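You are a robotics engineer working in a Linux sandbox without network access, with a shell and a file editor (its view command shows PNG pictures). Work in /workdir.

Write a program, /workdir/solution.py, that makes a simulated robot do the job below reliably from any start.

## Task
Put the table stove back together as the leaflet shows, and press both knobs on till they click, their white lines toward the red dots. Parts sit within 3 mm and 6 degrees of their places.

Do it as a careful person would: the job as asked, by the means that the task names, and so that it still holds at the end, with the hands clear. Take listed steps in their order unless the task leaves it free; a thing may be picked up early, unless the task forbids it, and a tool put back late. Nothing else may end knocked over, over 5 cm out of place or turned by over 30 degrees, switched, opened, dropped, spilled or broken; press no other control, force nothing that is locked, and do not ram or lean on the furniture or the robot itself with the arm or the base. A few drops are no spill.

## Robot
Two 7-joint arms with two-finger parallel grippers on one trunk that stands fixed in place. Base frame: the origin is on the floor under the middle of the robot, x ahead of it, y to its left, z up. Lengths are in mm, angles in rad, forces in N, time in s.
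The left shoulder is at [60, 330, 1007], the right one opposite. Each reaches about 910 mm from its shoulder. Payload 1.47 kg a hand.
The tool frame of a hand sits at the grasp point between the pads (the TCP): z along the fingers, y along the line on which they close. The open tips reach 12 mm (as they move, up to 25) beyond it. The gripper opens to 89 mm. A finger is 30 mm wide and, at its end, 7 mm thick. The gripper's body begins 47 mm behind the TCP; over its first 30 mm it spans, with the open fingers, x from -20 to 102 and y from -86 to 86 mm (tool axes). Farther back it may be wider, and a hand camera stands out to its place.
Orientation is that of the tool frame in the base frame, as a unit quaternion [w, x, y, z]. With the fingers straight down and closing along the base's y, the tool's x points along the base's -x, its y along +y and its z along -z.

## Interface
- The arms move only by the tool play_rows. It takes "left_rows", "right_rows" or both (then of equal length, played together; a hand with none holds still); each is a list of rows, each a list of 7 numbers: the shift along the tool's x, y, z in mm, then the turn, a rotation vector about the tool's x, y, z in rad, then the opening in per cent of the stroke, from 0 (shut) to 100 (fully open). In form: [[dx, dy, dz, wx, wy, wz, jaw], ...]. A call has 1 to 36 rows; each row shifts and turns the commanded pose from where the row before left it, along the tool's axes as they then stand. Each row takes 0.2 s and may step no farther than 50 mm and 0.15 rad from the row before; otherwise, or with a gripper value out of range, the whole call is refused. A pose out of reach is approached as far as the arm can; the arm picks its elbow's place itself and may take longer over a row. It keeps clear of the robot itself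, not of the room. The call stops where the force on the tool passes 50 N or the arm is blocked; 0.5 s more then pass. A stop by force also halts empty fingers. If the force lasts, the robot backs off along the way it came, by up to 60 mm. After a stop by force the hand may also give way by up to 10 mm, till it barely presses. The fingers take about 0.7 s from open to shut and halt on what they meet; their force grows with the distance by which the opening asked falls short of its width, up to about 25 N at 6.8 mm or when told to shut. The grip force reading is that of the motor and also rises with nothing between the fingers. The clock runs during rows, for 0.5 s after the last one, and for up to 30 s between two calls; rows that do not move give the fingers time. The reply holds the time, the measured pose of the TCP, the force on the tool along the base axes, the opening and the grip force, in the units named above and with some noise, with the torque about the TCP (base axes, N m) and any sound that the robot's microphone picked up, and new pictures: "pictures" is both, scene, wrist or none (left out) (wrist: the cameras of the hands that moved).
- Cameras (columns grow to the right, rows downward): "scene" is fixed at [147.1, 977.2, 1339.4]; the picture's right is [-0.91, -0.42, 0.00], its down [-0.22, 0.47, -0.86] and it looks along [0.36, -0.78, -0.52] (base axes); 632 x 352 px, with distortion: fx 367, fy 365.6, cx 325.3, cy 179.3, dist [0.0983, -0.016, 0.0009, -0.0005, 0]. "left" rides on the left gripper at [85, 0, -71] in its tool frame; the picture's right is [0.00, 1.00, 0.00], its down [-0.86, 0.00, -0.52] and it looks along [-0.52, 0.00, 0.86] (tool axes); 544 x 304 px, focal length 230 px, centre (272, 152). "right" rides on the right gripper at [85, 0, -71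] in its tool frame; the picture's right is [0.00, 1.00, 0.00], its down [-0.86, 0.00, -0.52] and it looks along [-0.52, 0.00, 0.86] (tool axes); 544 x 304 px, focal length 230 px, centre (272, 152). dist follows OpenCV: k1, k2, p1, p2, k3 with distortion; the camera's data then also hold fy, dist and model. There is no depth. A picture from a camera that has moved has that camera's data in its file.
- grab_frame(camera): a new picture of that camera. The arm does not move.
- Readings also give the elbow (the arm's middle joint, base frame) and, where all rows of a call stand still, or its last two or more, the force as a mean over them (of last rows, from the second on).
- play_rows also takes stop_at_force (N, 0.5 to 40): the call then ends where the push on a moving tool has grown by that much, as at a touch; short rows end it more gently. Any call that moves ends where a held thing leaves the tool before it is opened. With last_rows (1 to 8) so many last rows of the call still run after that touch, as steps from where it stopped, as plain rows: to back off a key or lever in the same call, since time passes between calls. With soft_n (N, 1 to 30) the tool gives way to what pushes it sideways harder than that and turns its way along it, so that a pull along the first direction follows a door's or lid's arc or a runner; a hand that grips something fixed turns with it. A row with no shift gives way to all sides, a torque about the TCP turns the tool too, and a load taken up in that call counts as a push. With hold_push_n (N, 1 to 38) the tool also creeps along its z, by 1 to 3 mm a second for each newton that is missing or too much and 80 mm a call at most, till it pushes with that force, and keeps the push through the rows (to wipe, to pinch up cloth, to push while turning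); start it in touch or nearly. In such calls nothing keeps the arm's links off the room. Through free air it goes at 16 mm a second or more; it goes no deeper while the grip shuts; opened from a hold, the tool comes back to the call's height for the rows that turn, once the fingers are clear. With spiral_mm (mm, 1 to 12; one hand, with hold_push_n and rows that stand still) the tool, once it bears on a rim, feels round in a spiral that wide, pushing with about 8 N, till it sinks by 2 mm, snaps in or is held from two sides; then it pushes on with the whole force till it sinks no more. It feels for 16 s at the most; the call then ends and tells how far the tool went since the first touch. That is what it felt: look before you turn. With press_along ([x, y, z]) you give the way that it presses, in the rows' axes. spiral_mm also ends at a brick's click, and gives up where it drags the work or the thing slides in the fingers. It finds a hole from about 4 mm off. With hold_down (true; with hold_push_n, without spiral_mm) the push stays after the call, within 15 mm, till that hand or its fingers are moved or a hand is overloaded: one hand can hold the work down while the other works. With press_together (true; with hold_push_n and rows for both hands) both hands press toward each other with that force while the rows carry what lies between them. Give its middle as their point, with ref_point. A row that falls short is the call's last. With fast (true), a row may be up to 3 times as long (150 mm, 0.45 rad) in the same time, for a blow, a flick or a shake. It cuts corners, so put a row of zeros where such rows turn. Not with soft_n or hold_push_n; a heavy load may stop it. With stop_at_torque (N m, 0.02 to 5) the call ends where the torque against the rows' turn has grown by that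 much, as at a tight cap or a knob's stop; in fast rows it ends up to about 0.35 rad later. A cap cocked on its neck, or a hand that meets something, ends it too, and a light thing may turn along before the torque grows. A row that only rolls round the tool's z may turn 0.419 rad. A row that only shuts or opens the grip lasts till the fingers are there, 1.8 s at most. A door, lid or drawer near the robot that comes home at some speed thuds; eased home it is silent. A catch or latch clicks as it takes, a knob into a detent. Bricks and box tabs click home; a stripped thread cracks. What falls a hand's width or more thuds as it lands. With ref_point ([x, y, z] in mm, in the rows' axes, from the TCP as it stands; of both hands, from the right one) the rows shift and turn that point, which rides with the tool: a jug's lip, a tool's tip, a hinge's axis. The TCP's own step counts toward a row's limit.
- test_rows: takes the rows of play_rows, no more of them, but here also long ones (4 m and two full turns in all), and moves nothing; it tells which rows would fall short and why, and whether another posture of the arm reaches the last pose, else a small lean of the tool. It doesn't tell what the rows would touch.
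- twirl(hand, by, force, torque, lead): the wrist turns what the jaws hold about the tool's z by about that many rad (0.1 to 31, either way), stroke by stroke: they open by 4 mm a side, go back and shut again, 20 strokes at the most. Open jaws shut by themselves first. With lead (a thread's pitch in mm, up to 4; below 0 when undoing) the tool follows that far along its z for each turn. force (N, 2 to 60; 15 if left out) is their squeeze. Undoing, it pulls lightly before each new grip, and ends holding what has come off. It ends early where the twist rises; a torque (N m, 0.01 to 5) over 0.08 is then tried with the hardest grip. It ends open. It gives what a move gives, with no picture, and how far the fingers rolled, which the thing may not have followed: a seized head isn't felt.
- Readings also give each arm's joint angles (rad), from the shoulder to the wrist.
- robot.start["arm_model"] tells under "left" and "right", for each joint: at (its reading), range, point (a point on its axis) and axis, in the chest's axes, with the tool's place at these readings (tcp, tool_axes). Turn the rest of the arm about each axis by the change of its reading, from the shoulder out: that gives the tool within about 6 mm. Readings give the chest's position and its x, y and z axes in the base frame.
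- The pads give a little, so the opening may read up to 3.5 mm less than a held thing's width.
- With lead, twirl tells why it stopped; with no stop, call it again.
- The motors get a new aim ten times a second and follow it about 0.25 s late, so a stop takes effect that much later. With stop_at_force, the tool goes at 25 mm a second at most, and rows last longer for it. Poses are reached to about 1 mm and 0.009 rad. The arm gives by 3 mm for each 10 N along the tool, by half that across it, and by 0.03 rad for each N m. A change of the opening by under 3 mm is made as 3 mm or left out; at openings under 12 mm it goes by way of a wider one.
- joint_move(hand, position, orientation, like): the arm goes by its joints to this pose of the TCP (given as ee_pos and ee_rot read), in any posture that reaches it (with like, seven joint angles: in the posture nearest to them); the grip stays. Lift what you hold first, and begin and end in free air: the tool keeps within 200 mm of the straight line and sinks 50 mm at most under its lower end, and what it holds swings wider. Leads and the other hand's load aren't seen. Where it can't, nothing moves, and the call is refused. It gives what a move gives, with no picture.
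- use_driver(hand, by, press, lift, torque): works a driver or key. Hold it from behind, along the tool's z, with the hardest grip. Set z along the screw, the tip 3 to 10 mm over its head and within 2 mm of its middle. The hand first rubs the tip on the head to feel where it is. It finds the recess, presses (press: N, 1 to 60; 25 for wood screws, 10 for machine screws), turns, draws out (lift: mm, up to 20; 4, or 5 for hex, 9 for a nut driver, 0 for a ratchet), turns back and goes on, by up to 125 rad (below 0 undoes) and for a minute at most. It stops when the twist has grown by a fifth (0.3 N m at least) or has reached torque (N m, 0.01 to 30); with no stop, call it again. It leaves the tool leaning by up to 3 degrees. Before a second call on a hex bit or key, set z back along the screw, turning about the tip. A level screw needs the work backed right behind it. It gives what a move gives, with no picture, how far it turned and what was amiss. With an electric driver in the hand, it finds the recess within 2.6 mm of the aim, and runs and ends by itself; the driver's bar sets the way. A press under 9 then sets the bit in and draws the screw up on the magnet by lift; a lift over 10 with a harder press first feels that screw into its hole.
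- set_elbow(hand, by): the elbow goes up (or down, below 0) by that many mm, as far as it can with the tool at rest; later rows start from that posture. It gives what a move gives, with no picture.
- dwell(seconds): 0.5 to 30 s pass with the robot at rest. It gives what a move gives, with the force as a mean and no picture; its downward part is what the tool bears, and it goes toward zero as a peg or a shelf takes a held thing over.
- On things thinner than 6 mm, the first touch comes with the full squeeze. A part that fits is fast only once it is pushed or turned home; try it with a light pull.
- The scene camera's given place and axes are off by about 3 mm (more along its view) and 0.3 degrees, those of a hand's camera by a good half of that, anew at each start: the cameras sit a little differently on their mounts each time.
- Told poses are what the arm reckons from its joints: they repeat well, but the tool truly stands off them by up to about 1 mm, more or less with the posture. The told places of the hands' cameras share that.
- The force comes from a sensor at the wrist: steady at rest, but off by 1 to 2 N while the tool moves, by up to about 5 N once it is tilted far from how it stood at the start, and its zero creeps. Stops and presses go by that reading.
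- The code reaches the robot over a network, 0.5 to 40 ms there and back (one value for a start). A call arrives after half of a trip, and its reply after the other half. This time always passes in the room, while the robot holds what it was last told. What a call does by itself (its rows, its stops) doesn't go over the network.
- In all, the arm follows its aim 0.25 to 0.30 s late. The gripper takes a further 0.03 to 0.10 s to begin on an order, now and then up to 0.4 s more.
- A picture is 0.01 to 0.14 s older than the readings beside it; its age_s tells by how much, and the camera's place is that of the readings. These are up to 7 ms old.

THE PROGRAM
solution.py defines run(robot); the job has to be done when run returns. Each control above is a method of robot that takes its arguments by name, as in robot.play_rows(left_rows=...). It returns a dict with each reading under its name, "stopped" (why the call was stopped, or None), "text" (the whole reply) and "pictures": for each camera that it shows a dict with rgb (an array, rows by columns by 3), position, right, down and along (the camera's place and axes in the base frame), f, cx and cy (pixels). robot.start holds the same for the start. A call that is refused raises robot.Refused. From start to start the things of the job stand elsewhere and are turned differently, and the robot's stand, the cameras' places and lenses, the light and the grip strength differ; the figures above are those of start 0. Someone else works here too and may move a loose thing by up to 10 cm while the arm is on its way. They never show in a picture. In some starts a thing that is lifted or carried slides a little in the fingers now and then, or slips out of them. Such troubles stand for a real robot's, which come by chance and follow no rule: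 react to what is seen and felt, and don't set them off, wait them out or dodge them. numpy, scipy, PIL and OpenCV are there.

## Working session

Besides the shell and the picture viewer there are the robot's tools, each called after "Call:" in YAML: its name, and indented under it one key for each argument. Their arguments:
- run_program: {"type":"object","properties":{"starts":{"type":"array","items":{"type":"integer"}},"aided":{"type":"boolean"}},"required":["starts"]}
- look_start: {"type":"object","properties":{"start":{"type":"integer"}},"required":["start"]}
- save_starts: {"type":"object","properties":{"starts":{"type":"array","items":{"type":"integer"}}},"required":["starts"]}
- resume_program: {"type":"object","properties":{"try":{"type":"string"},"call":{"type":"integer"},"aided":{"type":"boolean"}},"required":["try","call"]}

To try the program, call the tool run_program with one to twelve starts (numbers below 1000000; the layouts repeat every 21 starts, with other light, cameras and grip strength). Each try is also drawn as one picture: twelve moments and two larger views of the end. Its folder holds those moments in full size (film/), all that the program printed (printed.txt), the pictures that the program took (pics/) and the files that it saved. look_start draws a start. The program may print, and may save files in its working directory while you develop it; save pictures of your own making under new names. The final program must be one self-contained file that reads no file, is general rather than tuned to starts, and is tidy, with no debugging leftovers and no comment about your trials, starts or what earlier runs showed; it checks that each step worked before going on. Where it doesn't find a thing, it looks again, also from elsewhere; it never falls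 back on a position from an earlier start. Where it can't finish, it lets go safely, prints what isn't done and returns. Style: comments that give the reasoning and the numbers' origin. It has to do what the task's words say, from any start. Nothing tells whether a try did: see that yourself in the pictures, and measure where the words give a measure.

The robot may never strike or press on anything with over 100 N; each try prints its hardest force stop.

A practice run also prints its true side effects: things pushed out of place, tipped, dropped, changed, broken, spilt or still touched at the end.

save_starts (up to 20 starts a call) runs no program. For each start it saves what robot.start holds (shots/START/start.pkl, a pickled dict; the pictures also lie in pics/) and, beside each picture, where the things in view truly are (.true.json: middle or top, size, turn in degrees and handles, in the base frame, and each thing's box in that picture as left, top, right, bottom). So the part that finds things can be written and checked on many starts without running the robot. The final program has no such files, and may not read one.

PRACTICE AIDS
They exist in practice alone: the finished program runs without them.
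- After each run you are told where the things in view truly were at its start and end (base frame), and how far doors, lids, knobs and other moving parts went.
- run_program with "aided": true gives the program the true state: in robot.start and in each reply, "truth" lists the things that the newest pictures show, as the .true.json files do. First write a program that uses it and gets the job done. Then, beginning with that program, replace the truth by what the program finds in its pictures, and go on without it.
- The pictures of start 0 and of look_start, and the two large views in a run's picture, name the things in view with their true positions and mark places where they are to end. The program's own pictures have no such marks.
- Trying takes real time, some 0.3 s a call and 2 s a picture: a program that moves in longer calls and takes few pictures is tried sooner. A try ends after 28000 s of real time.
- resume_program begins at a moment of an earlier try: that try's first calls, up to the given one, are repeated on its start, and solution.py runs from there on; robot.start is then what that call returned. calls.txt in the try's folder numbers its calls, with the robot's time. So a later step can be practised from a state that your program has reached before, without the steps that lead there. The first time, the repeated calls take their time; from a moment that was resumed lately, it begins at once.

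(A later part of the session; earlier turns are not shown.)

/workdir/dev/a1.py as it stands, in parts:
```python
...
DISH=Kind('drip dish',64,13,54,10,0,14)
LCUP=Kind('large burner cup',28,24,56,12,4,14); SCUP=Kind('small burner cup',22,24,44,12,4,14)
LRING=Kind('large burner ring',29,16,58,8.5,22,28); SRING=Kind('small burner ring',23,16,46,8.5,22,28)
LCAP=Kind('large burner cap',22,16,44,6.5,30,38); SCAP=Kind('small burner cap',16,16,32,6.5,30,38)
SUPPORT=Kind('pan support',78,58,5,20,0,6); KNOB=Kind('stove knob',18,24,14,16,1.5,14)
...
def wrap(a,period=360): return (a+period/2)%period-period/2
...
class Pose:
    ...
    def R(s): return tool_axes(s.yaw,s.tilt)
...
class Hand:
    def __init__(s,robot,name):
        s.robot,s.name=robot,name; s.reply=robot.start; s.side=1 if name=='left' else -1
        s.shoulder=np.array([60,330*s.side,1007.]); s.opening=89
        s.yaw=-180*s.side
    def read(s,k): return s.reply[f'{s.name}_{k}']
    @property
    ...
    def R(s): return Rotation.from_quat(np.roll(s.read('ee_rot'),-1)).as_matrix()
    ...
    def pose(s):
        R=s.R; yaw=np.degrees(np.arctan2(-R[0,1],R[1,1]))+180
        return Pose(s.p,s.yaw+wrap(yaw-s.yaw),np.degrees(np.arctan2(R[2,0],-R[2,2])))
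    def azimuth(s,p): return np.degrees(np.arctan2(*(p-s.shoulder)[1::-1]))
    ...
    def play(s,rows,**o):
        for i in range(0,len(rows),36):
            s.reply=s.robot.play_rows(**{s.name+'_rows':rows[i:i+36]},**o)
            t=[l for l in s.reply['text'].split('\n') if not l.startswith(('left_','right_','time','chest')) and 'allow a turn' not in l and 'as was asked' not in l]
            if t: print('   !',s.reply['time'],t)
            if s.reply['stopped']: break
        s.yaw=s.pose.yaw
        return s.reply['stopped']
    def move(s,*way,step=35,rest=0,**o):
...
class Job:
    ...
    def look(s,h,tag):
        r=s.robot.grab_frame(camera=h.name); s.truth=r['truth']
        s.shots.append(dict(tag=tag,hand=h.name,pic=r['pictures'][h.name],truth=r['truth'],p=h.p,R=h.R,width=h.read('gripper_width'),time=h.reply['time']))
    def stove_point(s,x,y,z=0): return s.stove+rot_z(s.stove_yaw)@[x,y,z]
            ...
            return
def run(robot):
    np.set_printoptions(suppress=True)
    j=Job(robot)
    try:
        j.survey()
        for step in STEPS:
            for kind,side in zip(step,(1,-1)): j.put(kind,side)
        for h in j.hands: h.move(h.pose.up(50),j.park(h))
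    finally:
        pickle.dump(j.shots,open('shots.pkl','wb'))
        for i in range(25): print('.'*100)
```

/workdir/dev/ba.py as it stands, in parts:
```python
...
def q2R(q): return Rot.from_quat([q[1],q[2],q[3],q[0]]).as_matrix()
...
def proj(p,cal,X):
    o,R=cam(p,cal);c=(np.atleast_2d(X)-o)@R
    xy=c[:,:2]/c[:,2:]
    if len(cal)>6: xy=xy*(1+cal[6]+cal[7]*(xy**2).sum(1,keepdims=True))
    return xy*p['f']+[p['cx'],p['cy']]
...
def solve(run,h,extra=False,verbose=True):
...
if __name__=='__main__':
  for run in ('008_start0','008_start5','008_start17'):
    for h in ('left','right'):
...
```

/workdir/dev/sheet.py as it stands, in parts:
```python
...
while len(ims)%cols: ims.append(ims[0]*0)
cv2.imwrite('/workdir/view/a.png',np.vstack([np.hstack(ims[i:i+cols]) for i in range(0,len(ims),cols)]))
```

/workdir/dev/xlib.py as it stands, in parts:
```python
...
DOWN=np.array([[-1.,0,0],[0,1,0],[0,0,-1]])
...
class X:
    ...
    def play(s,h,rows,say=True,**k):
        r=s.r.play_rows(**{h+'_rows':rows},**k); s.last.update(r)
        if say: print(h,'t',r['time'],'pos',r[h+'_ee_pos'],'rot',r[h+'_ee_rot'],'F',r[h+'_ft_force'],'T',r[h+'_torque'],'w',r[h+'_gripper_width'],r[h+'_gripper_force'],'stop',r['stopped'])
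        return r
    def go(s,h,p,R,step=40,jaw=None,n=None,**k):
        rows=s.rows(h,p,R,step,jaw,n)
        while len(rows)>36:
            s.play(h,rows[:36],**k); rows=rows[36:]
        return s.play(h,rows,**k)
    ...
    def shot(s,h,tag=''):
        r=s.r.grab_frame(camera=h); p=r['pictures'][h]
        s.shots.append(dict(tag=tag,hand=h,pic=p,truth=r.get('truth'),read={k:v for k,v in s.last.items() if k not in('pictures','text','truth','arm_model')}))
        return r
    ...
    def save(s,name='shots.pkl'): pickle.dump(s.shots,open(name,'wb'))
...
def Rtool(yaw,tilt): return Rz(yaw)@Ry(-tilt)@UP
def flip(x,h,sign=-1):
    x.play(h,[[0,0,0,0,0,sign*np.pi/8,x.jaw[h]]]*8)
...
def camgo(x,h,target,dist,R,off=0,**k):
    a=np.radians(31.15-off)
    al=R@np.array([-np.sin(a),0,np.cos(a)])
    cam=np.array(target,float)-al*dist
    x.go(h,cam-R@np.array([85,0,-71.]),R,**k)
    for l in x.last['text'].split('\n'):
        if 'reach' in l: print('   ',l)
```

View /workdir/runs/009_start0/film.png

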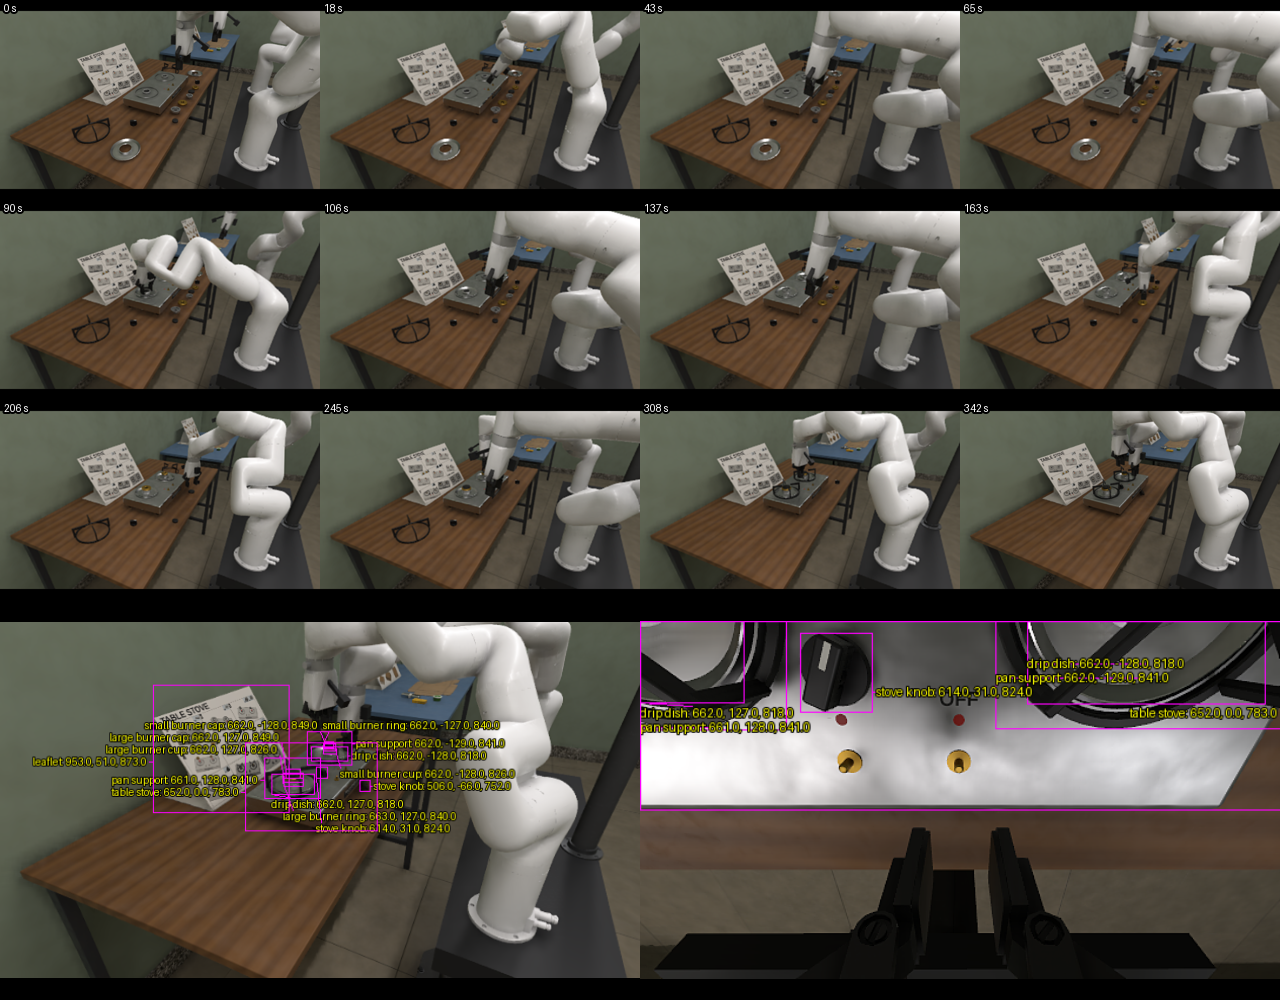

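```bash
cd /workdir && python3 - <<'E'
s=open('dev/a1.py').read()
s=s.replace("def run(robot):\n","LOG=open('log.txt','w')\nimport builtins\ndef print(*a,**k): builtins.print(*a,**k,file=LOG,flush=True)\ndef run(robot):\n")
s=s.replace("        for i in range(25): print('.'*100)\n","")
s=s.replace("time=h.reply['time']))","time=h.reply['time'],q=h.read('joint angles'),elbow=h.read('elbow')))")
s=s.replace("56,12,4,14","56,10.5,2,14").replace("44,12,4,14","44,10.5,2,14").replace("8.5,22,28","8.5,20,26").replace("6.5,30,38","7.5,29,36")
open('dev/a1.py','w').write(s)
E
cp dev/a1.py solution.py
```

```text
(no output)
```

Call:
run_program:
  starts: [0]
  aided: true

```text
start 0: the program crashed; ended at 69 s after 80 calls; force stops 0; side effects: none; picture: runs/010_start0/film.png
truly, at the start (base frame, mm): drip dish middle [547.0, 513.0, 746.0], turned -134.0 degrees; large burner cup middle [463.0, 150.0, 752.0], turned -73.0 degrees; large burner ring middle [458.0, 48.0, 748.0], turned -122.0 degrees; large burner cap middle [457.0, -118.0, 748.0], turned -112.0 degrees; pan support middle [759.0, 481.0, 769.0], turned -78.0 degrees; drip dish middle [535.0, -450.0, 746.0], turned -34.0 degrees; small burner cup middle [444.0, -41.0, 752.0], turned -112.0 degrees; small burner ring middle [449.0, -187.0, 748.0], turned -86.0 degrees; small burner cap middle [429.0, 238.0, 748.0], turned -72.0 degrees; pan support middle [745.0, -411.0, 769.0], turned 17.0 degrees; stove knob middle [619.0, 344.0, 752.0], turned 118.0 degrees; stove knob middle [465.0, -285.0, 752.0], turned -77.0 degrees; table stove middle [652.0, 0.0, 783.0], turned -90.0 degrees
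truly, at the end (base frame, mm): drip dish middle [547.0, 513.0, 746.0], turned -134.0 degrees; large burner cup middle [463.0, 150.0, 752.0], turned -73.0 degrees; large burner ring middle [458.0, 48.0, 748.0], turned -122.0 degrees; large burner cap middle [457.0, -118.0, 748.0], turned -112.0 degrees; pan support middle [759.0, 481.0, 769.0], turned -78.0 degrees; drip dish middle [535.0, -450.0, 746.0], turned -34.0 degrees; small burner cup middle [444.0, -41.0, 752.0], turned -112.0 degrees; small burner ring middle [449.0, -187.0, 748.0], turned -86.0 degrees; small burner cap middle [429.0, 238.0, 748.0], turned -72.0 degrees; stove knob middle [619.0, 344.0, 752.0], turned 118.0 degrees; stove knob middle [465.0, -285.0, 752.0], turned -77.0 degrees; table stove middle [652.0, 0.0, 783.0], turned -90.0 degrees
Traceback (most recent call last):
  File "solution.py", line 190, in run
    for kind,side in zip(step,(1,-1)): j.put(kind,side)
                                       ~~~~~^^^^^^^^^^^
  File "solution.py", line 167, in put
    print('LOST',st,t); h.opening=89; h.move(h.pose.up(60)); s.look(h,'lost'); s.update(th); continue
                                      ~~~~~~^^^^^^^^^^^^^^^
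  File "solution.py", line 67, in move
    return s.play(rows+[[0]*6+[jaw]]*rest,**o)
           ~~~~~~^^^^^^^^^^^^^^^^^^^^^^^^^^^^^
  File "solution.py", line 53, in play
    s.reply=s.robot.play_rows(**{s.name+'_rows':rows[i:i+36]},**o)
            ~~~~~~~~~~~~~~~~~^^^^^^^^^^^^^^^^^^^^^^^^^^^^^^^^^^^^^
Refused: row 1 steps farther than a row can; nothing moved
```

```bash
cd /workdir && python3 - <<'E'
import pickle,numpy as np
S=pickle.load(open('runs/010_start0/shots.pkl','rb'))
for s in S:
    if s['hand']=='left' and s['tag'].split()[0] not in('down','after','peek'): print(s['tag'][:18].ljust(18),s['p'].round(),np.degrees(s['q']).round().astype(int),np.round(s['elbow']).astype(int))
E
```

```text
first              [ 468.  229. 1051.] [-127  -85   47   93   78  156  175] [ 265  123 1068]
cal                [ 468.  229. 1051.] [-127  -85   47   93   78  156  175] [ 265  123 1068]
cal                [ 468.  229. 1051.] [-127  -85   47   93   78  156  175] [ 265  123 1068]
cal                [ 468.  229. 1051.] [-127  -85   47   93   78  156  175] [ 265  123 1068]
cal                [ 468.  229. 1051.] [-127  -85   47   93   78  156  175] [ 265  123 1068]
survey             [467. 229. 980.] [-124  -96   50  104   84  153  175] [ 258  108 1012]
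survey             [467. 229. 980.] [-125  -97   48  104   85  155  175] [ 263  112 1004]
survey             [467. 229. 980.] [-125  -97   48  104   85  155  175] [ 263  112 1004]
survey             [467. 229. 980.] [-125  -97   48  104   85  155  175] [ 263  112 1004]
pre drip dish      [467. 229. 980.] [-125  -97   48  104   85  155  175] [ 263  112 1004]
```

```bash
cd /workdir && head -8 runs/010_start0/log.txt | cut -c1-300; head -12 runs/010_start0/calls.txt | tr '\n' ';'; echo; head -12 runs/009_start0/calls.txt | tr '\n' ';'; diff runs/009_start0/solution.py runs/010_start0/solution.py | cut -c1-100
```

```text
   ! 18.1 ["left hand out of reach, approached as far as the arm can: row 31 (row 31: the arm would meet the robot's body; short by 5.0 mm and 0.087 rad)"]
   ! 18.8 ['left hand out of reach, approached as far as the arm can: row 1 (row 1: joint 7 at its end (1 is at the shoulder); short by 8.0 mm and 0.122 rad)']
   ! 19.6 ['left hand out of reach, approached as far as the arm can: row 1 (row 1: joint 7 at its end (1 is at the shoulder); short by 4.0 mm and 0.122 rad)']
   ! 20.3 ['left hand out of reach, approached as far as the arm can: row 1 (row 1: joint 7 at its end (1 is at the shoulder); short by 4.0 mm and 0.122 rad)']
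   ! 21.0 ['left hand out of reach, approached as far as the arm can: row 1 (row 1: joint 7 at its end (1 is at the shoulder); short by 4.0 mm and 0.122 rad)']
   ! 21.8 ['left hand out of reach, approached as far as the arm can: row 1 (row 1: joint 7 at its end (1 is at the shoulder); short by 4.0 mm and 0.122 rad)']
   ! 22.5 ["left hand out of reach, approached as far as the arm can: row 1 (row 1: the arm would meet the robot's body; short by 4.0 mm and 0.122 rad)"]
   ! 23.2 ['left hand out of reach, approached as far as the arm can: row 1 (row 1: joint 7 at its end (1 is at the shoulder); short by 5.0 mm and 0.122 rad)']
1 5.7 s play_rows;2 11.2 s play_rows;3 18.1 s play_rows;4 18.8 s play_rows;5 18.8 s grab_frame;6 19.6 s play_rows;7 20.3 s play_rows;8 20.3 s grab_frame;9 21.0 s play_rows;10 21.8 s play_rows;11 22.5 s play_rows;12 22.5 s grab_frame;
1 5.6 s play_rows;2 11.1 s play_rows;3 14.8 s play_rows;4 14.8 s grab_frame;5 17.5 s play_rows;6 17.5 s grab_frame;7 20.4 s play_rows;8 20.4 s grab_frame;9 23.8 s play_rows;10 23.8 s grab_frame;11 27.1 s play_rows;12 27.1 s grab_frame;12,14c12,14
< LCUP=Kind('large burner cup',28,24,56,12,4,14); SCUP=Kind('small burner cup',22,24,44,12,4,14)
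< LRING=Kind('large burner ring',29,16,58,8.5,22,28); SRING=Kind('small burner ring',23,16,46,8.5,22
< LCAP=Kind('large burner cap',22,16,44,6.5,30,38); SCAP=Kind('small burner cap',16,16,32,6.5,30,38)
---
> LCUP=Kind('large burner cup',28,24,56,10.5,2,14); SCUP=Kind('small burner cup',22,24,44,10.5,2,14)
> LRING=Kind('large burner ring',29,16,58,8.5,20,26); SRING=Kind('small burner ring',23,16,46,8.5,20
> LCAP=Kind('large burner cap',22,16,44,7.5,29,36); SCAP=Kind('small burner cap',16,16,32,7.5,29,36)
81c81
<         s.shots.append(dict(tag=tag,hand=h.name,pic=r['pictures'][h.name],truth=r['truth'],p=h.p,R
---
>         s.shots.append(dict(tag=tag,hand=h.name,pic=r['pictures'][h.name],truth=r['truth'],p=h.p,R
180a181,183
> LOG=open('log.txt','w')
> import builtins
> def print(*a,**k): builtins.print(*a,**k,file=LOG,flush=True)
191d193
<         for i in range(25): print('.'*100)
```

```bash
cd /workdir && python3 - <<'E'
s=open('dev/a1.py').read()
s=s.replace("        s.yaw=-180*s.side\n","")
s=s.replace("return Pose(s.p,s.yaw+wrap(yaw-s.yaw),","near=s.azimuth(s.p)+s.side*np.degrees(s.read('joint angles')[6])\n        return Pose(s.p,near+wrap(yaw-near),")
s=s.replace("        s.yaw=s.pose.yaw\n","")
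s=s.replace("            if t: print('   !',s.reply['time'],t)","            if t: print('   !',s.reply['time'],t,[k for k in s.reply if not k.startswith(('left_','right_','chest'))] if 'heard' in str(t) else '')")
open('dev/a1.py','w').write(s)
E
cp dev/a1.py solution.py; python3 - <<'E'
import pickle,numpy as np
for i in range(21):
    s=pickle.load(open(f'/workdir/shots/{i}/start.pkl','rb'))
    print(i,[(np.round(s[h+'_ee_pos']).astype(int).tolist(),round(np.degrees(s[h+'_joint angles'][6])),s[h+'_ee_rot'][1:3],s[h+'_gripper_width']) for h in('left','right')],s['pictures']['left']['f'],s['chest position'])
E
```

```text
0 [([413, 210, 1060], -156, [0.0, 1.0], 88.7), ([352, -172, 1100], -138, [0.0, 1.0], 88.7)] 229.5 [0.1, -0.1, 1007.1]
1 [([382, 87, 1115], -142, [0.0, 1.0], 88.8), ([416, -204, 1040], -138, [0.001, 1.0], 88.8)] 229.5 [0.0, 0.1, 1007.0]
2 [([384, 76, 1073], -142, [0.0, 1.0], 88.8), ([472, -408, 1088], 160, [0.0, 1.0], 88.8)] 229.5 [0.1, 0.2, 1007.0]
3 [([451, 103, 1045], -150, [0.0, 1.0], 88.8), ([419, -197, 1078], -139, [0.001, 1.0], 88.8)] 229.5 [-0.0, -0.1, 1007.0]
4 [([462, 18, 1049], -141, [0.001, 1.0], 88.8), ([385, -255, 1104], -139, [-0.001, 1.0], 88.8)] 229.5 [0.1, -0.1, 1007.0]
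5 [([374, 116, 1066], -144, [0.0, 1.0], 88.9), ([411, -214, 1022], -138, [0.0, 1.0], 88.9)] 229.5 [-0.0, 0.0, 1006.9]
6 [([385, 71, 1083], -140, [0.0, 1.0], 88.7), ([409, -216, 1022], -138, [0.0, 1.0], 88.7)] 229.5 [-0.0, 0.0, 1007.1]
7 [([442, 138, 1057], -145, [0.0, 1.0], 88.9), ([400, -232, 1061], -139, [0.001, 1.0], 88.9)] 229.5 [-0.0, 0.0, 1007.0]
8 [([380, 93, 1119], -141, [0.0, 1.0], 88.9), ([399, -234, 1091], -139, [0.0, 1.0], 88.9)] 229.5 [-0.0, -0.3, 1006.8]
9 [([386, 68, 1066], -142, [0.0, 1.0], 88.8), ([386, -256, 1063], -139, [0.0, 1.0], 88.8)] 229.5 [0.0, 0.0, 1007.0]
10 [([460, 51, 995], -145, [0.0, 1.0], 88.9), ([439, -467, 1016], 144, [0.0, 1.0], 88.9)] 229.5 [-0.0, -0.1, 1007.1]
11 [([458, 69, 1122], -147, [0.0, 1.0], 88.8), ([390, -249, 1112], -139, [0.002, 1.0], 88.8)] 229.5 [-0.0, 0.0, 1007.0]
12 [([461, 36, 995], -143, [0.0, 1.0], 88.7), ([388, -252, 1057], -139, [0.0, 1.0], 88.7)] 229.5 [0.1, -0.0, 1007.0]
13 [([447, 120, 1034], -150, [0.0, 1.0], 88.9), ([412, -210, 1026], -138, [0.002, 1.0], 88.9)] 229.5 [-0.0, -0.0, 1007.1]
14 [([423, 188, 1084], -155, [0.0, 1.0], 88.8), ([401, -230, 1066], -139, [0.0, 1.0], 88.8)] 229.5 [-0.1, -0.1, 1007.0]
15 [([410, 214, 1043], -156, [0.0, 1.0], 88.8), ([367, -139, 1088], -139, [0.0, 1.0], 88.8)] 229.5 [-0.0, 0.1, 1006.9]
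16 [([420, 197, 1076], -155, [-0.001, 1.0], 88.7), ([370, -128, 1088], -139, [0.0, 1.0], 88.7)] 229.5 [-0.2, -0.0, 1006.9]
17 [([482, 128, 1044], -155, [0.001, 1.0], 88.7), ([414, -206, 1034], -138, [0.001, 1.0], 88.7)] 229.5 [-0.0, 0.0, 1007.0]
18 [([379, 99, 1123], -141, [0.001, 1.0], 88.9), ([435, -235, 1090], -135, [0.001, 1.0], 88.9)] 229.5 [-0.1, -0.0, 1007.0]
19 [([390, 41, 1048], -140, [0.0, 1.0], 88.8), ([441, -337, 1065], 156, [0.0, 1.0], 88.8)] 229.5 [-0.0, -0.1, 1006.9]
20 [([367, 137, 1086], -138, [0.0, 1.0], 88.7), ([369, -128, 1072], -140, [-0.003, 1.0], 88.7)] 229.5 [-0.1, 0.1, 1006.9]
```

Call:
run_program:
  starts: [1,2,3,4,6,10]
  aided: true

```text
start 1: the program ran to its end; ended at 347 s after 217 calls; force stops 0; side effects: none; picture: runs/011_start1/film.png
truly, at the start (base frame, mm): drip dish middle [532.0, 384.0, 746.0], turned 39.0 degrees; large burner cup middle [500.0, 146.0, 752.0], turned -82.0 degrees; large burner ring middle [493.0, 45.0, 748.0], turned -89.0 degrees; large burner cap middle [513.0, -155.0, 748.0], turned 156.0 degrees; pan support middle [740.0, 417.0, 769.0], turned 158.0 degrees; drip dish middle [524.0, -468.0, 746.0], turned -96.0 degrees; small burner cup middle [521.0, -83.0, 752.0], turned -90.0 degrees; small burner ring middle [514.0, -244.0, 748.0], turned -98.0 degrees; small burner cap middle [500.0, -21.0, 748.0], turned -68.0 degrees; pan support middle [781.0, -483.0, 769.0], turned -138.0 degrees; stove knob middle [609.0, 226.0, 752.0], turned 111.0 degrees; stove knob middle [477.0, -321.0, 752.0], turned 79.0 degrees; table stove middle [701.0, -50.0, 783.0], turned -90.0 degrees
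truly, at the end (base frame, mm): drip dish middle [712.0, 78.0, 818.0], turned 11.0 degrees; large burner cup middle [711.0, 78.0, 826.0], turned -80.0 degrees; large burner ring middle [711.0, 78.0, 840.0], turned -76.0 degrees; large burner cap middle [711.0, 78.0, 849.0], turned 167.0 degrees; pan support middle [712.0, 79.0, 841.0], turned 90.0 degrees; drip dish middle [711.0, -178.0, 818.0], turned -60.0 degrees; pan support middle [712.0, -177.0, 841.0], turned -90.0 degrees; stove knob middle [609.0, 226.0, 752.0], turned 111.0 degrees

start 2: the program ran to its end; ended at 325 s after 209 calls; force stops 0; side effects: none; picture: runs/011_start2/film.png
truly, at the start (base frame, mm): drip dish middle [477.0, 312.0, 746.0], turned -98.0 degrees; large burner cup middle [471.0, 87.0, 752.0], turned -88.0 degrees; large burner ring middle [447.0, -1.0, 748.0], turned -176.0 degrees; large burner cap middle [448.0, -283.0, 748.0], turned -152.0 degrees; pan support middle [684.0, 351.0, 769.0], turned 51.0 degrees; drip dish middle [540.0, -529.0, 746.0], turned 171.0 degrees; small burner cup middle [472.0, -202.0, 752.0], turned -12.0 degrees; small burner ring middle [434.0, -77.0, 748.0], turned -98.0 degrees; small burner cap middle [705.0, 187.0, 748.0], turned -171.0 degrees; pan support middle [773.0, -486.0, 769.0], turned -143.0 degrees; stove knob middle [573.0, 204.0, 752.0], turned -82.0 degrees; stove knob middle [501.0, -390.0, 752.0], turned -73.0 degrees; table stove middle [652.0, -100.0, 783.0], turned -90.0 degrees
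truly, at the end (base frame, mm): drip dish middle [663.0, 28.0, 818.0], turned -123.0 degrees; large burner cup middle [663.0, 28.0, 826.0], turned -101.0 degrees; large burner ring middle [663.0, 28.0, 840.0], turned 174.0 degrees; large burner cap middle [663.0, 28.0, 849.0], turned -128.0 degrees; pan support middle [662.0, 28.0, 841.0], turned 0.0 degrees; drip dish middle [663.0, -229.0, 818.0], turned -160.0 degrees; small burner cup middle [662.0, -228.0, 826.0], turned -20.0 degrees; small burner ring middle [663.0, -228.0, 840.0], turned -123.0 degrees; small burner cap middle [662.0, -228.0, 849.0], turned -172.0 degrees; pan support middle [664.0, -228.0, 841.0], turned -90.0 degrees; stove knob middle [560.0, -64.0, 827.0], turned -90.0 degrees; stove knob middle [560.0, -136.0, 826.0], turned -90.0 degrees

start 3: the program ran to its end; ended at 348 s after 211 calls; force stops 1, the hardest at 50 N; side effects: none; picture: runs/011_start3/film.png
truly, at the start (base frame, mm): drip dish middle [546.0, 436.0, 746.0], turned -138.0 degrees; large burner cup middle [595.0, 244.0, 752.0], turned 90.0 degrees; large burner ring middle [498.0, 61.0, 748.0], turned -94.0 degrees; large burner cap middle [524.0, -153.0, 748.0], turned -79.0 degrees; pan support middle [770.0, 329.0, 769.0], turned -126.0 degrees; drip dish middle [552.0, -416.0, 746.0], turned -81.0 degrees; small burner cup middle [527.0, -75.0, 752.0], turned -82.0 degrees; small burner ring middle [480.0, -236.0, 748.0], turned -99.0 degrees; small burner cap middle [464.0, -167.0, 748.0], turned 177.0 degrees; pan support middle [839.0, -406.0, 769.0], turned -11.0 degrees; stove knob middle [497.0, 246.0, 752.0], turned -49.0 degrees; stove knob middle [526.0, -298.0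, 752.0], turned -179.0 degrees; table stove middle [701.0, -50.0, 783.0], turned -90.0 degrees
truly, at the end (base frame, mm): drip dish middle [713.0, 78.0, 818.0], turned -171.0 degrees; large burner cup middle [711.0, 78.0, 826.0], turned 122.0 degrees; large burner ring middle [712.0, 77.0, 840.0], turned -84.0 degrees; large burner cap middle [712.0, 78.0, 849.0], turned -84.0 degrees; pan support middle [712.0, 77.0, 841.0], turned -180.0 degrees; drip dish middle [713.0, -178.0, 818.0], turned -59.0 degrees; small burner cup middle [712.0, -178.0, 826.0], turned -67.0 degrees; small burner ring middle [712.0, -178.0, 840.0], turned -99.0 degrees; small burner cap middle [711.0, -178.0, 849.0], turned 168.0 degrees; pan support middle [712.0, -178.0, 841.0], turned 0.0 degrees; stove knob middle [610.0, -14.0, 826.0], turned -90.0 degrees; stove knob middle [610.0, -86.0, 827.0], turned -88.0 degrees

start 4: the program crashed; ended at 289 s after 193 calls; force stops 0; side effects: none; picture: runs/011_start4/film.png
truly, at the start (base frame, mm): drip dish middle [591.0, 287.0, 746.0], turned 42.0 degrees; large burner cup middle [485.0, 104.0, 752.0], turned 115.0 degrees; large burner ring middle [514.0, -50.0, 748.0], turned -88.0 degrees; large burner cap middle [507.0, -300.0, 748.0], turned 13.0 degrees; pan support middle [805.0, 255.0, 769.0], turned -149.0 degrees; drip dish middle [585.0, -544.0, 746.0], turned -83.0 degrees; small burner cup middle [510.0, -186.0, 752.0], turned -82.0 degrees; small burner ring middle [493.0, -385.0, 748.0], turned 115.0 degrees; small burner cap middle [531.0, -128.0, 748.0], turned -93.0 degrees; pan support middle [809.0, -533.0, 769.0], turned -56.0 degrees; stove knob middle [568.0, 128.0,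 752.0], turned -85.0 degrees; stove knob middle [664.0, -428.0, 752.0], turned 79.0 degrees; table stove middle [701.0, -150.0, 783.0], turned -90.0 degrees
truly, at the end (base frame, mm): drip dish middle [712.0, -23.0, 818.0], turned 18.0 degrees; large burner cup middle [711.0, -22.0, 826.0], turned 95.0 degrees; large burner ring middle [711.0, -22.0, 840.0], turned -79.0 degrees; large burner cap middle [711.0, -22.0, 849.0], turned 35.0 degrees; pan support middle [712.0, -23.0, 841.0], turned 180.0 degrees; drip dish middle [712.0, -278.0, 818.0], turned -57.0 degrees; small burner cup middle [712.0, -278.0, 826.0], turned -110.0 degrees; small burner ring middle [712.0, -278.0, 840.0], turned 126.0 degrees; small burner cap middle [712.0, -278.0, 849.0], turned -96.0 degrees; pan support middle [712.0, -278.0, 841.0], turned 0.0 degrees; stove knob middle [568.0, 128.0, 752.0], turned -85.0 degrees; stove knob middle [664.0, -428.0, 752.0], turned 79.0 degrees; table stove middle [701.0, -150.0, 783.0], turned -90.0 degrees
Traceback (most recent call last):
  File "solution.py", line 189, in run
    for kind,side in zip(step,(1,-1)): j.put(kind,side)
                                       ~~~~~^^^^^^^^^^^
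  File "solution.py", line 143, in put
    cost,h,g,e,gap,slack=s.plan(th,goal)
    ^^^^^^^^^^^^^^^^^^^^
TypeError: cannot unpack non-iterable NoneType object

start 6: the program ran to its end; ended at 354 s after 213 calls; force stops 0; side effects: none; picture: runs/011_start6/film.png
truly, at the start (base frame, mm): drip dish middle [464.0, 349.0, 746.0], turned -9.0 degrees; large burner cup middle [458.0, 118.0, 752.0], turned -86.0 degrees; large burner ring middle [437.0, -19.0, 748.0], turned -179.0 degrees; large burner cap middle [439.0, -242.0, 748.0], turned -160.0 degrees; pan support middle [680.0, 250.0, 769.0], turned -78.0 degrees; drip dish middle [461.0, -520.0, 746.0], turned 44.0 degrees; small burner cup middle [457.0, -153.0, 752.0], turned -88.0 degrees; small burner ring middle [432.0, -321.0, 748.0], turned -104.0 degrees; small burner cap middle [440.0, -92.0, 748.0], turned 161.0 degrees; pan support middle [895.0, -395.0, 769.0], turned 9.0 degrees; stove knob middle [515.0, 186.0, 752.0], turned 166.0 degrees; stove knob middle [646.0, -372.0, 752.0], turned -176.0 degrees; table stove middle [651.0, -100.0, 783.0], turned -90.0 degrees
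truly, at the end (base frame, mm): drip dish middle [662.0, 29.0, 818.0], turned -39.0 degrees; large burner cup middle [662.0, 28.0, 826.0], turned -84.0 degrees; large burner ring middle [662.0, 28.0, 840.0], turned -163.0 degrees; large burner cap middle [661.0, 28.0, 849.0], turned -129.0 degrees; pan support middle [662.0, 28.0, 841.0], turned -90.0 degrees; drip dish middle [661.0, -228.0, 818.0], turned 79.0 degrees; small burner cup middle [662.0, -228.0, 826.0], turned -103.0 degrees; small burner ring middle [662.0, -228.0, 840.0], turned -96.0 degrees; small burner cap middle [662.0, -228.0, 849.0], turned 138.0 degrees; pan support middle [662.0, -228.0, 841.0], turned 90.0 degrees; stove knob middle [560.0, -64.0, 827.0], turned -90.0 degrees; stove knob middle [560.0, -136.0, 826.0], turned -90.0 degrees

start 10: the program ran to its end; ended at 321 s after 206 calls; force stops 0; side effects: none; picture: runs/011_start10/film.png
truly, at the start (base frame, mm): drip dish middle [540.0, 313.0, 746.0], turned -51.0 degrees; large burner cup middle [465.0, 91.0, 752.0], turned -92.0 degrees; large burner ring middle [467.0, -47.0, 748.0], turned -87.0 degrees; large burner cap middle [456.0, -291.0, 748.0], turned -87.0 degrees; pan support middle [771.0, 286.0, 769.0], turned 68.0 degrees; drip dish middle [510.0, -642.0, 746.0], turned -69.0 degrees; small burner cup middle [440.0, -199.0, 752.0], turned 24.0 degrees; small burner ring middle [445.0, -370.0, 748.0], turned -99.0 degrees; small burner cap middle [444.0, -119.0, 748.0], turned 114.0 degrees; pan support middle [720.0, -586.0, 769.0], turned -7.0 degrees; stove knob middle [681.0, 126.0, 752.0], turned 168.0 degrees; stove knob middle [544.0, -444.0, 752.0], turned -82.0 degrees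; table stove middle [651.0, -150.0, 783.0], turned -90.0 degrees
truly, at the end (base frame, mm): drip dish middle [661.0, -22.0, 818.0], turned -79.0 degrees; large burner cup middle [661.0, -22.0, 826.0], turned -80.0 degrees; large burner ring middle [661.0, -22.0, 840.0], turned -79.0 degrees; large burner cap middle [661.0, -22.0, 849.0], turned -66.0 degrees; pan support middle [663.0, -23.0, 841.0], turned 0.0 degrees; drip dish middle [662.0, -278.0, 818.0], turned -29.0 degrees; small burner cup middle [661.0, -278.0, 826.0], turned 9.0 degrees; small burner ring middle [661.0, -278.0, 840.0], turned -89.0 degrees; small burner cap middle [661.0, -277.0, 849.0], turned 90.0 degrees; pan support middle [662.0, -278.0, 841.0], turned 90.0 degrees; stove knob middle [560.0, -114.0, 826.0], turned -90.0 degrees; stove knob middle [560.0, -186.0, 826.0], turned -90.0 degrees
```

```bash
cd /workdir; for s in 1 2 3 4 6 10; do echo "== $s"; grep -E 'knob|!|MOVED|LOST|stopped|sound|support' runs/011_start$s/log.txt | cut -c1-250; done; echo; cat runs/011_start*/log.txt | grep -vE 'knob|support' | grep -oE '^.{16}|inhand.*tilt [0-9]+ ' | paste - - | awk '{print}' | python3 -c "
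import sys,re
for l in sys.stdin:
    m=re.search(r'\[(.*)\] tilt (\d+)',l)
    if m and (max(abs(float(x)) for x in m[1].split())>1.8 or int(m[2])>1): print(l.strip())"
```

```text
== 1
   ! 21.2 ['left hand out of reach, approached as far as the arm can: row 6 (row 6: the arm is stretched; short by 4.0 mm and 0.07 rad)'] 
   ! 27.2 ['left hand out of reach, approached as far as the arm can: row 3 (row 3: the arm is stretched; short by 19.0 mm and 0.0 rad)'] 
   MOVED drip dish [ 524.  -468.   739.5] -> [ 500.  -514.   739.5] 0 -96.0
pan support      l tilt 0 yaw 23>-45 gap 120 slack 44 w 4.8 4.8 inhand [-1.  -0.3  0.7] tilt 0 end [ 0.6 -0.1  1. ] [0.1, -0.5, 0.9] => [0.7 1.  0. ] 90.0 0
pan support      r tilt 5 yaw -3>45 gap 142 slack 31 w 4.8 4.8 inhand [-0.  -0.3 -0.1] tilt 0 end [1.  0.2 0.1] [-0.5, -0.2, 0.0] => [0.7 1.  0. ] -90.0 0
   stopped stopped in row 9 (left hand): the force on the tool changed by as much as was asked; the commanded pose now lies on the row's line, as far along as the tool got [-0.5         2.          7.35811689]
   stopped stopped in row 10 (left hand): the force on the tool changed by as much as was asked; the commanded pose now lies on the row's line, as far along as the tool got [ 0.7        -0.8        11.75811689]
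   stopped stopped in row 9 (left hand): the force on the tool changed by as much as was asked; the commanded pose now lies on the row's line, as far along as the tool got [0.5        0.6        9.75811689]
   stopped stopped in row 9 (left hand): the force on the tool changed by as much as was asked; the commanded pose now lies on the row's line, as far along as the tool got [-0.2         2.5         7.65811689]
stove knob       r tilt 0 yaw -11>180 gap 35 slack 105 w 13.2 13.2 inhand [ 0.3 -0.5 -0. ] tilt 1 sound None end [ 1.2 -0.1  1.5] [-8.7, -2.9, 20.6] => [0.7 0.  1.5] -90.0 0
== 2
   ! 22.2 ['left hand out of reach, approached as far as the arm can: row 9 (row 9: the arm is stretched; short by 5.0 mm and 0.052 rad)'] 
   MOVED drip dish [ 540.  -529.   739.5] -> [ 535.  -490.   739.5] 0 171.0
pan support      l tilt 0 yaw 6>-45 gap 84 slack 69 w 4.8 4.8 inhand [-1.3  0.1  0.1] tilt 0 end [ 0.8 -0.2  0.3] [0.0, -0.4, 0.8] => [-0.3  0.   0. ] 0.0 0
pan support      r tilt 0 yaw -8>45 gap 88 slack 30 w 4.8 4.8 inhand [ 0.2 -0.3  0. ] tilt 0 end [ 0.9  0.1 -0.4] [0.2, 0.1, 1.9] => [1.7 0.  0. ] -90.0 0
stove knob       l tilt 0 yaw 8>0 gap 10 slack 70 w 12.8 12.8 inhand [-0.1  0.1 -0.4] tilt 0 sound None end [1.  0.1 9.6] [-12.3, 8.5, 30.2] => [-0.3  0.   1.5] -90.0 0
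stove knob       r tilt 0 yaw 17>0 gap 23 slack 167 w 13.2 13.2 inhand [-0.  -0.2  0.6] tilt 1    ! 317.7 ['heard: snap'] ['stopped', 'text', 'time', "right joints allow a turn about the tool's z of", 'heard', 'truth', 'pictures']
sound None end [0.4 0.  0.7] [-12.6, -5.9, 27.6] => [-0.3  0.   0.5] -90.0 0
== 3
   ! 21.4 ['left hand out of reach, approached as far as the arm can: row 6 (row 6: the arm is stretched; short by 5.0 mm and 0.052 rad)'] 
   ! 27.3 ['left hand out of reach, approached as far as the arm can: row 3 (row 3: the arm is stretched; short by 17.0 mm and 0.0 rad)'] 
pan support      l tilt 0 yaw 9>-45 gap 82 slack 35 w 4.8 4.8 inhand [0.5 0.3 0.5] tilt 0 end [ 0.5 -0.2  0.1] [0.3, -0.2, 1.1] => [ 0.7 -1.   0. ] -180.0 0
pan support      r tilt 20 yaw 34>45 gap 100 slack 28 w 4.8 4.8 inhand [ 0.4 -0.3 -1.7] tilt 1 end [ 0.3 -0.6 -0.8] [0.5, -0.2, 1.7] => [0.7 0.  0. ] 0.0 0
stove knob       l tilt 0 yaw 41>-0 gap 31 slack 60 w 13.2 13.2 inhand [-1.5 -0.1 -0.3] tilt 0    ! 314.1 ['heard: snap'] ['stopped', 'text', 'time', "left joints allow a turn about the tool's z of", 'heard', 'truth', 'pictures']
sound None end [2.  0.  0.7] [-3.6, 3.3, 18.7] => [0.7 0.  0.5] -90.0 0
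stove knob       r tilt -15 yaw -89>-0 gap 3 slack 43 w 13.2 13.2 inhand [ 0.3 -0.2 -0.9] tilt 0    ! 340.8 ['stops so far: 1, the hardest at 50 N', 'stopped in row 21 (right hand): the force on the tool passed its limit at 50 N (the readings are fro
sound None end [ 2.2 -0.2  0.3] [-1.3, -0.7, 4.2]    ! 341.8 ['stops so far: 1, the hardest at 50 N'] 
   ! 342.9 ['stops so far: 1, the hardest at 50 N'] 
   ! 344.4 ['stops so far: 1, the hardest at 50 N'] 
   ! 348.0 ['stops so far: 1, the hardest at 50 N'] 
== 4
   ! 18.6 ['left hand out of reach, approached as far as the arm can: row 6 (row 6: the arm is stretched; short by 5.0 mm and 0.122 rad)'] 
   ! 19.6 ['left hand out of reach, approached as far as the arm can: row 1 (row 1: the arm is stretched; short by 8.0 mm and 0.07 rad)'] 
   ! 22.4 ['left hand out of reach, approached as far as the arm can: row 11 (row 11: the arm is stretched; short by 2.0 mm and 0.07 rad)'] 
   ! 23.4 ['left hand out of reach, approached as far as the arm can: row 1 (row 1: the arm is stretched; short by 19.0 mm and 0.0 rad)'] 
pan support      l tilt 5 yaw -14>-45 gap 129 slack 33 w 4.8 4.8 inhand [-0.3 -0.5 -0. ] tilt 0 end [ 0.5 -1.2  0. ] [0.4, 0.0, -0.6] => [ 0.7 -1.   0. ] 180.0 0
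pan support      r tilt 10 yaw -11>45 gap 72 slack 29 w 4.8 4.8 inhand [-0.7  0.4  0.2] tilt 0 end [1.2 0.4 0.6] [-1.1, -0.6, 2.8] => [0.7 0.  0. ] 0.0 0
   stopped stopped in row 9 (left hand): the force on the tool changed by as much as was asked; the commanded pose now lies on the row's line, as far along as the tool got [0.70735609 0.53940151 3.86214803]
   stopped stopped in row 10 (left hand): the force on the tool changed by as much as was asked; the commanded pose now lies on the row's line, as far along as the tool got [0.20735609 0.83940151 3.26214803]
   stopped stopped in row 10 (left hand): the force on the tool changed by as much as was asked; the commanded pose now lies on the row's line, as far along as the tool got [0.40735609 0.13940151 4.56214803]
   stopped stopped in row 10 (left hand): the force on the tool changed by as much as was asked; the commanded pose now lies on the row's line, as far along as the tool got [ 0.50735609 -0.36059849  5.36214803]
== 6
   ! 21.8 ['left hand out of reach, approached as far as the arm can: row 9 (row 9: the arm is stretched; short by 7.0 mm and 0.122 rad)'] 
   MOVED small burner cup [ 457. -153.  740.] -> [ 428. -161.  740.] 0 -88.0
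pan support      l tilt 0 yaw -33>-45 gap 72 slack 70 w 4.8 4.8 inhand [ 0.3 -0.6  0.7] tilt 1 end [0.1 0.2 0.1] [0.3, 0.0, -0.5] => [0.7 0.  0. ] -90.0 0
pan support      r tilt 35 yaw -36>45 gap 38 slack 29 w 5.3 4.8 inhand [ 0.6 -0.1 -0.1] tilt 0 end [ 0.6 -0.2 -0.1] [-1.0, 0.7, 0.1] => [0.7 0.  0. ] 90.0 0
stove knob       l tilt 0 yaw -104>0 gap 18 slack 71 w 13.3 13.3 inhand [ 0.2  0.  -0.4] tilt 0 sound None end [ 0.4 -0.6  0.6] [-4.3, 6.8, 18.3] => [ 0.7 -1.   1.5] -90.0 0
stove knob       r tilt 0 yaw -86>-0 gap 13 slack 118 w 12.8 12.8 inhand [ 0.5  0.  -1.1] tilt 0    ! 345.8 ['heard: snap'] ['stopped', 'text', 'time', "right joints allow a turn about the tool's z of", 'heard', 'truth', 'pictures']
sound None end [ 0.4 -0.1 -0.1] [-12.8, -4.0, 24.9] => [0.7 0.  0.5] -90.0 0
== 10
   ! 21.0 ['left hand out of reach, approached as far as the arm can: row 2 (row 2: the arm is stretched; short by 8.0 mm and 0.122 rad)'] 
   ! 24.6 ['left hand out of reach, approached as far as the arm can: row 15 (row 15: the arm is stretched; short by 3.0 mm and 0.07 rad)'] 
   ! 25.4 ['left hand out of reach, approached as far as the arm can: row 1 (row 1: the arm is stretched; short by 19.0 mm and 0.0 rad)'] 
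pan support      l tilt 0 yaw 23>-45 gap 81 slack 29 w 4.7 4.7 inhand [ 1.  -0.1  0.6] tilt 0 end [ 0.8 -0.2  0.5] [-0.6, 0.1, 0.6] => [ 1.7 -1.   0. ] 0.0 0
pan support      r tilt 0 yaw -52>45 gap 109 slack 31 w 4.7 4.7 inhand [ 0.8  0.1 -0.4] tilt 0 end [ 0.4  0.1 -0.2] [-0.7, -0.6, 2.7] => [0.7 0.  0. ] 90.0 0
   ! 282.7 ['left hand out of reach, approached as far as the arm can: row 9 (row 9: the arm is stretched; short by 4.0 mm and 0.052 rad)'] 
stove knob       l tilt 0 yaw 78>-180 gap 10 slack 40 w 13.3 13.3 inhand [-0.6  0.5  0.9] tilt 0    ! 288.7 ['heard: snap'] ['stopped', 'text', 'time', "left joints allow a turn about the tool's z of", 'heard', 'stopped in row 17 (left hand)', 'truth
sound None end [-0.1  0.   0.8] [0.5, -1.0, 1.5] => [0.7 0.  0.5] -90.0 0
stove knob       r tilt 45 yaw 8>0 gap 10 slack 360 w 12.7 12.7 inhand [ 0.6 -0.3 -0.2] tilt 0    ! 314.1 ['heard: snap'] ['stopped', 'text', 'time', "right joints allow a turn about the tool's z of", 'heard', 'stopped in row 20 (right hand)', 'truth
sound None end [-0.1 -0.2  0.4] [-2.9, -1.5, 0.4] => [0.7 0.  0.5] -90.0 0

small burner cap	inhand [-0.7 -0.4 -0. ] tilt 2
large burner cap	inhand [0.4 0.2 3.2] tilt 0
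```

```bash
cd /workdir && cat > dev/e7.py <<'E'
def run(robot):
    x=X(robot)
    x.go('right',[352,-400,1100],DOWN,say=False)
    flip(x,'left'); flip(x,'right',1)
    S=np.array([450,160,1130.])
    x.go('right',[450,-200,1100],Rtool(90,50),say=False)
    camgo(x,'right',S,260,Rtool(90,115),off=6,say=False)
    for w in (22,44,66,89):
        x.go('left',S+[0,0,-30],Rtool(90,0),jaw=w/0.89,say=False); x.play('left',[[0,0,0,0,0,0,x.jaw['left']]]*3,say=False)
        x.shot('right',f'w{w}')
    x.go('left',S+[-20,0,-30],Rtool(0,0),jaw=25,say=False); x.shot('right','side')
    x.save()
E
cat dev/xlib.py dev/e7.py > solution.py
```

```text
(no output)
```

Call:
run_program:
  starts: [0]
  aided: true

```text
start 0: the program ran to its end; ended at 25 s after 19 calls; force stops 0; side effects: none; picture: runs/012_start0/film.png
truly, at the start (base frame, mm): drip dish middle [547.0, 513.0, 746.0], turned -134.0 degrees; large burner cup middle [463.0, 150.0, 752.0], turned -73.0 degrees; large burner ring middle [458.0, 48.0, 748.0], turned -122.0 degrees; large burner cap middle [457.0, -118.0, 748.0], turned -112.0 degrees; pan support middle [759.0, 481.0, 769.0], turned -78.0 degrees; drip dish middle [535.0, -450.0, 746.0], turned -34.0 degrees; small burner cup middle [444.0, -41.0, 752.0], turned -112.0 degrees; small burner ring middle [449.0, -187.0, 748.0], turned -86.0 degrees; small burner cap middle [429.0, 238.0, 748.0], turned -72.0 degrees; pan support middle [745.0, -411.0, 769.0], turned 17.0 degrees; stove knob middle [619.0, 344.0, 752.0], turned 118.0 degrees; stove knob middle [465.0, -285.0, 752.0], turned -77.0 degrees; table stove middle [652.0, 0.0, 783.0], turned -90.0 degrees
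truly, at the end (base frame, mm): drip dish middle [547.0, 513.0, 746.0], turned -134.0 degrees; large burner cup middle [463.0, 150.0, 752.0], turned -73.0 degrees; large burner ring middle [458.0, 48.0, 748.0], turned -122.0 degrees; large burner cap middle [457.0, -118.0, 748.0], turned -112.0 degrees; pan support middle [759.0, 481.0, 769.0], turned -78.0 degrees; drip dish middle [535.0, -450.0, 746.0], turned -34.0 degrees; small burner cup middle [444.0, -41.0, 752.0], turned -112.0 degrees; small burner ring middle [449.0, -187.0, 748.0], turned -86.0 degrees; small burner cap middle [429.0, 238.0, 748.0], turned -72.0 degrees; pan support middle [745.0, -411.0, 769.0], turned 17.0 degrees; stove knob middle [619.0, 344.0, 752.0], turned 118.0 degrees; stove knob middle [465.0, -285.0, 752.0], turned -77.0 degrees; table stove middle [652.0, 0.0, 783.0], turned -90.0 degrees
left t 3.9 pos [412.8, 209.6, 1059.5] rot [0.001, 1.0, 0.002, -0.001] F [0.2, -0.2, 0.4] T [0.01, 0.04, 0.0] w 88.7 0.0 stop None
right t 6.0 pos [351.8, -399.9, 1100.2] rot [0.001, 1.0, -0.003, -0.002] F [-0.1, 0.0, 0.2] T [0.0, -0.01, 0.0] w 88.7 0.1 stop None
```

```bash
cd /workdir && python3 - <<'E'
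import sys;sys.path.insert(0,'dev')
from ba import *
S=pickle.load(open('runs/012_start0/shots.pkl','rb'))
cal=solve('008_start0','right',verbose=False)[0][6:]
ims=[]
for s in S:
    p=np.array(s['read']['left_ee_pos']);R=q2R(s['read']['left_ee_rot'])
    side=s['tag']=='side'
    a,z=np.meshgrid(np.arange(-60,120,.33) if side else np.arange(-90,90,.33),np.arange(-130,35,.33))
    X=p+a[...,None]*R[:,0 if side else 1]+z[...,None]*R[:,2]
    uv=proj(s['pic'],cal,X.reshape(-1,3)).reshape(*a.shape,2).astype(np.float32)
    im=cv2.remap((255*(s['pic']['rgb'][...,::-1]/255.)**.6).astype(np.uint8),uv[...,0],uv[...,1],cv2.INTER_CUBIC)
    for k in range(-120,121,20):
        u=int((k-a.min())/.33);v=int((k-z.min())/.33)
        cv2.line(im,(u,0),(u,999),(0,0,255) if k==0 else (0,200,0),1);cv2.line(im,(0,v),(999,v),(0,0,255) if k==0 else (0,200,0),1)
    cv2.putText(im,s['tag']+' '+str(s['read']['left_gripper_width']),(5,18),0,0.6,(0,0,255),2);ims.append(im)
ims.append(ims[0]*0)
cv2.imwrite('view/a.png',np.vstack([np.hstack(ims[:3]),np.hstack(ims[3:])]))
E
```

```text
(no output)
```

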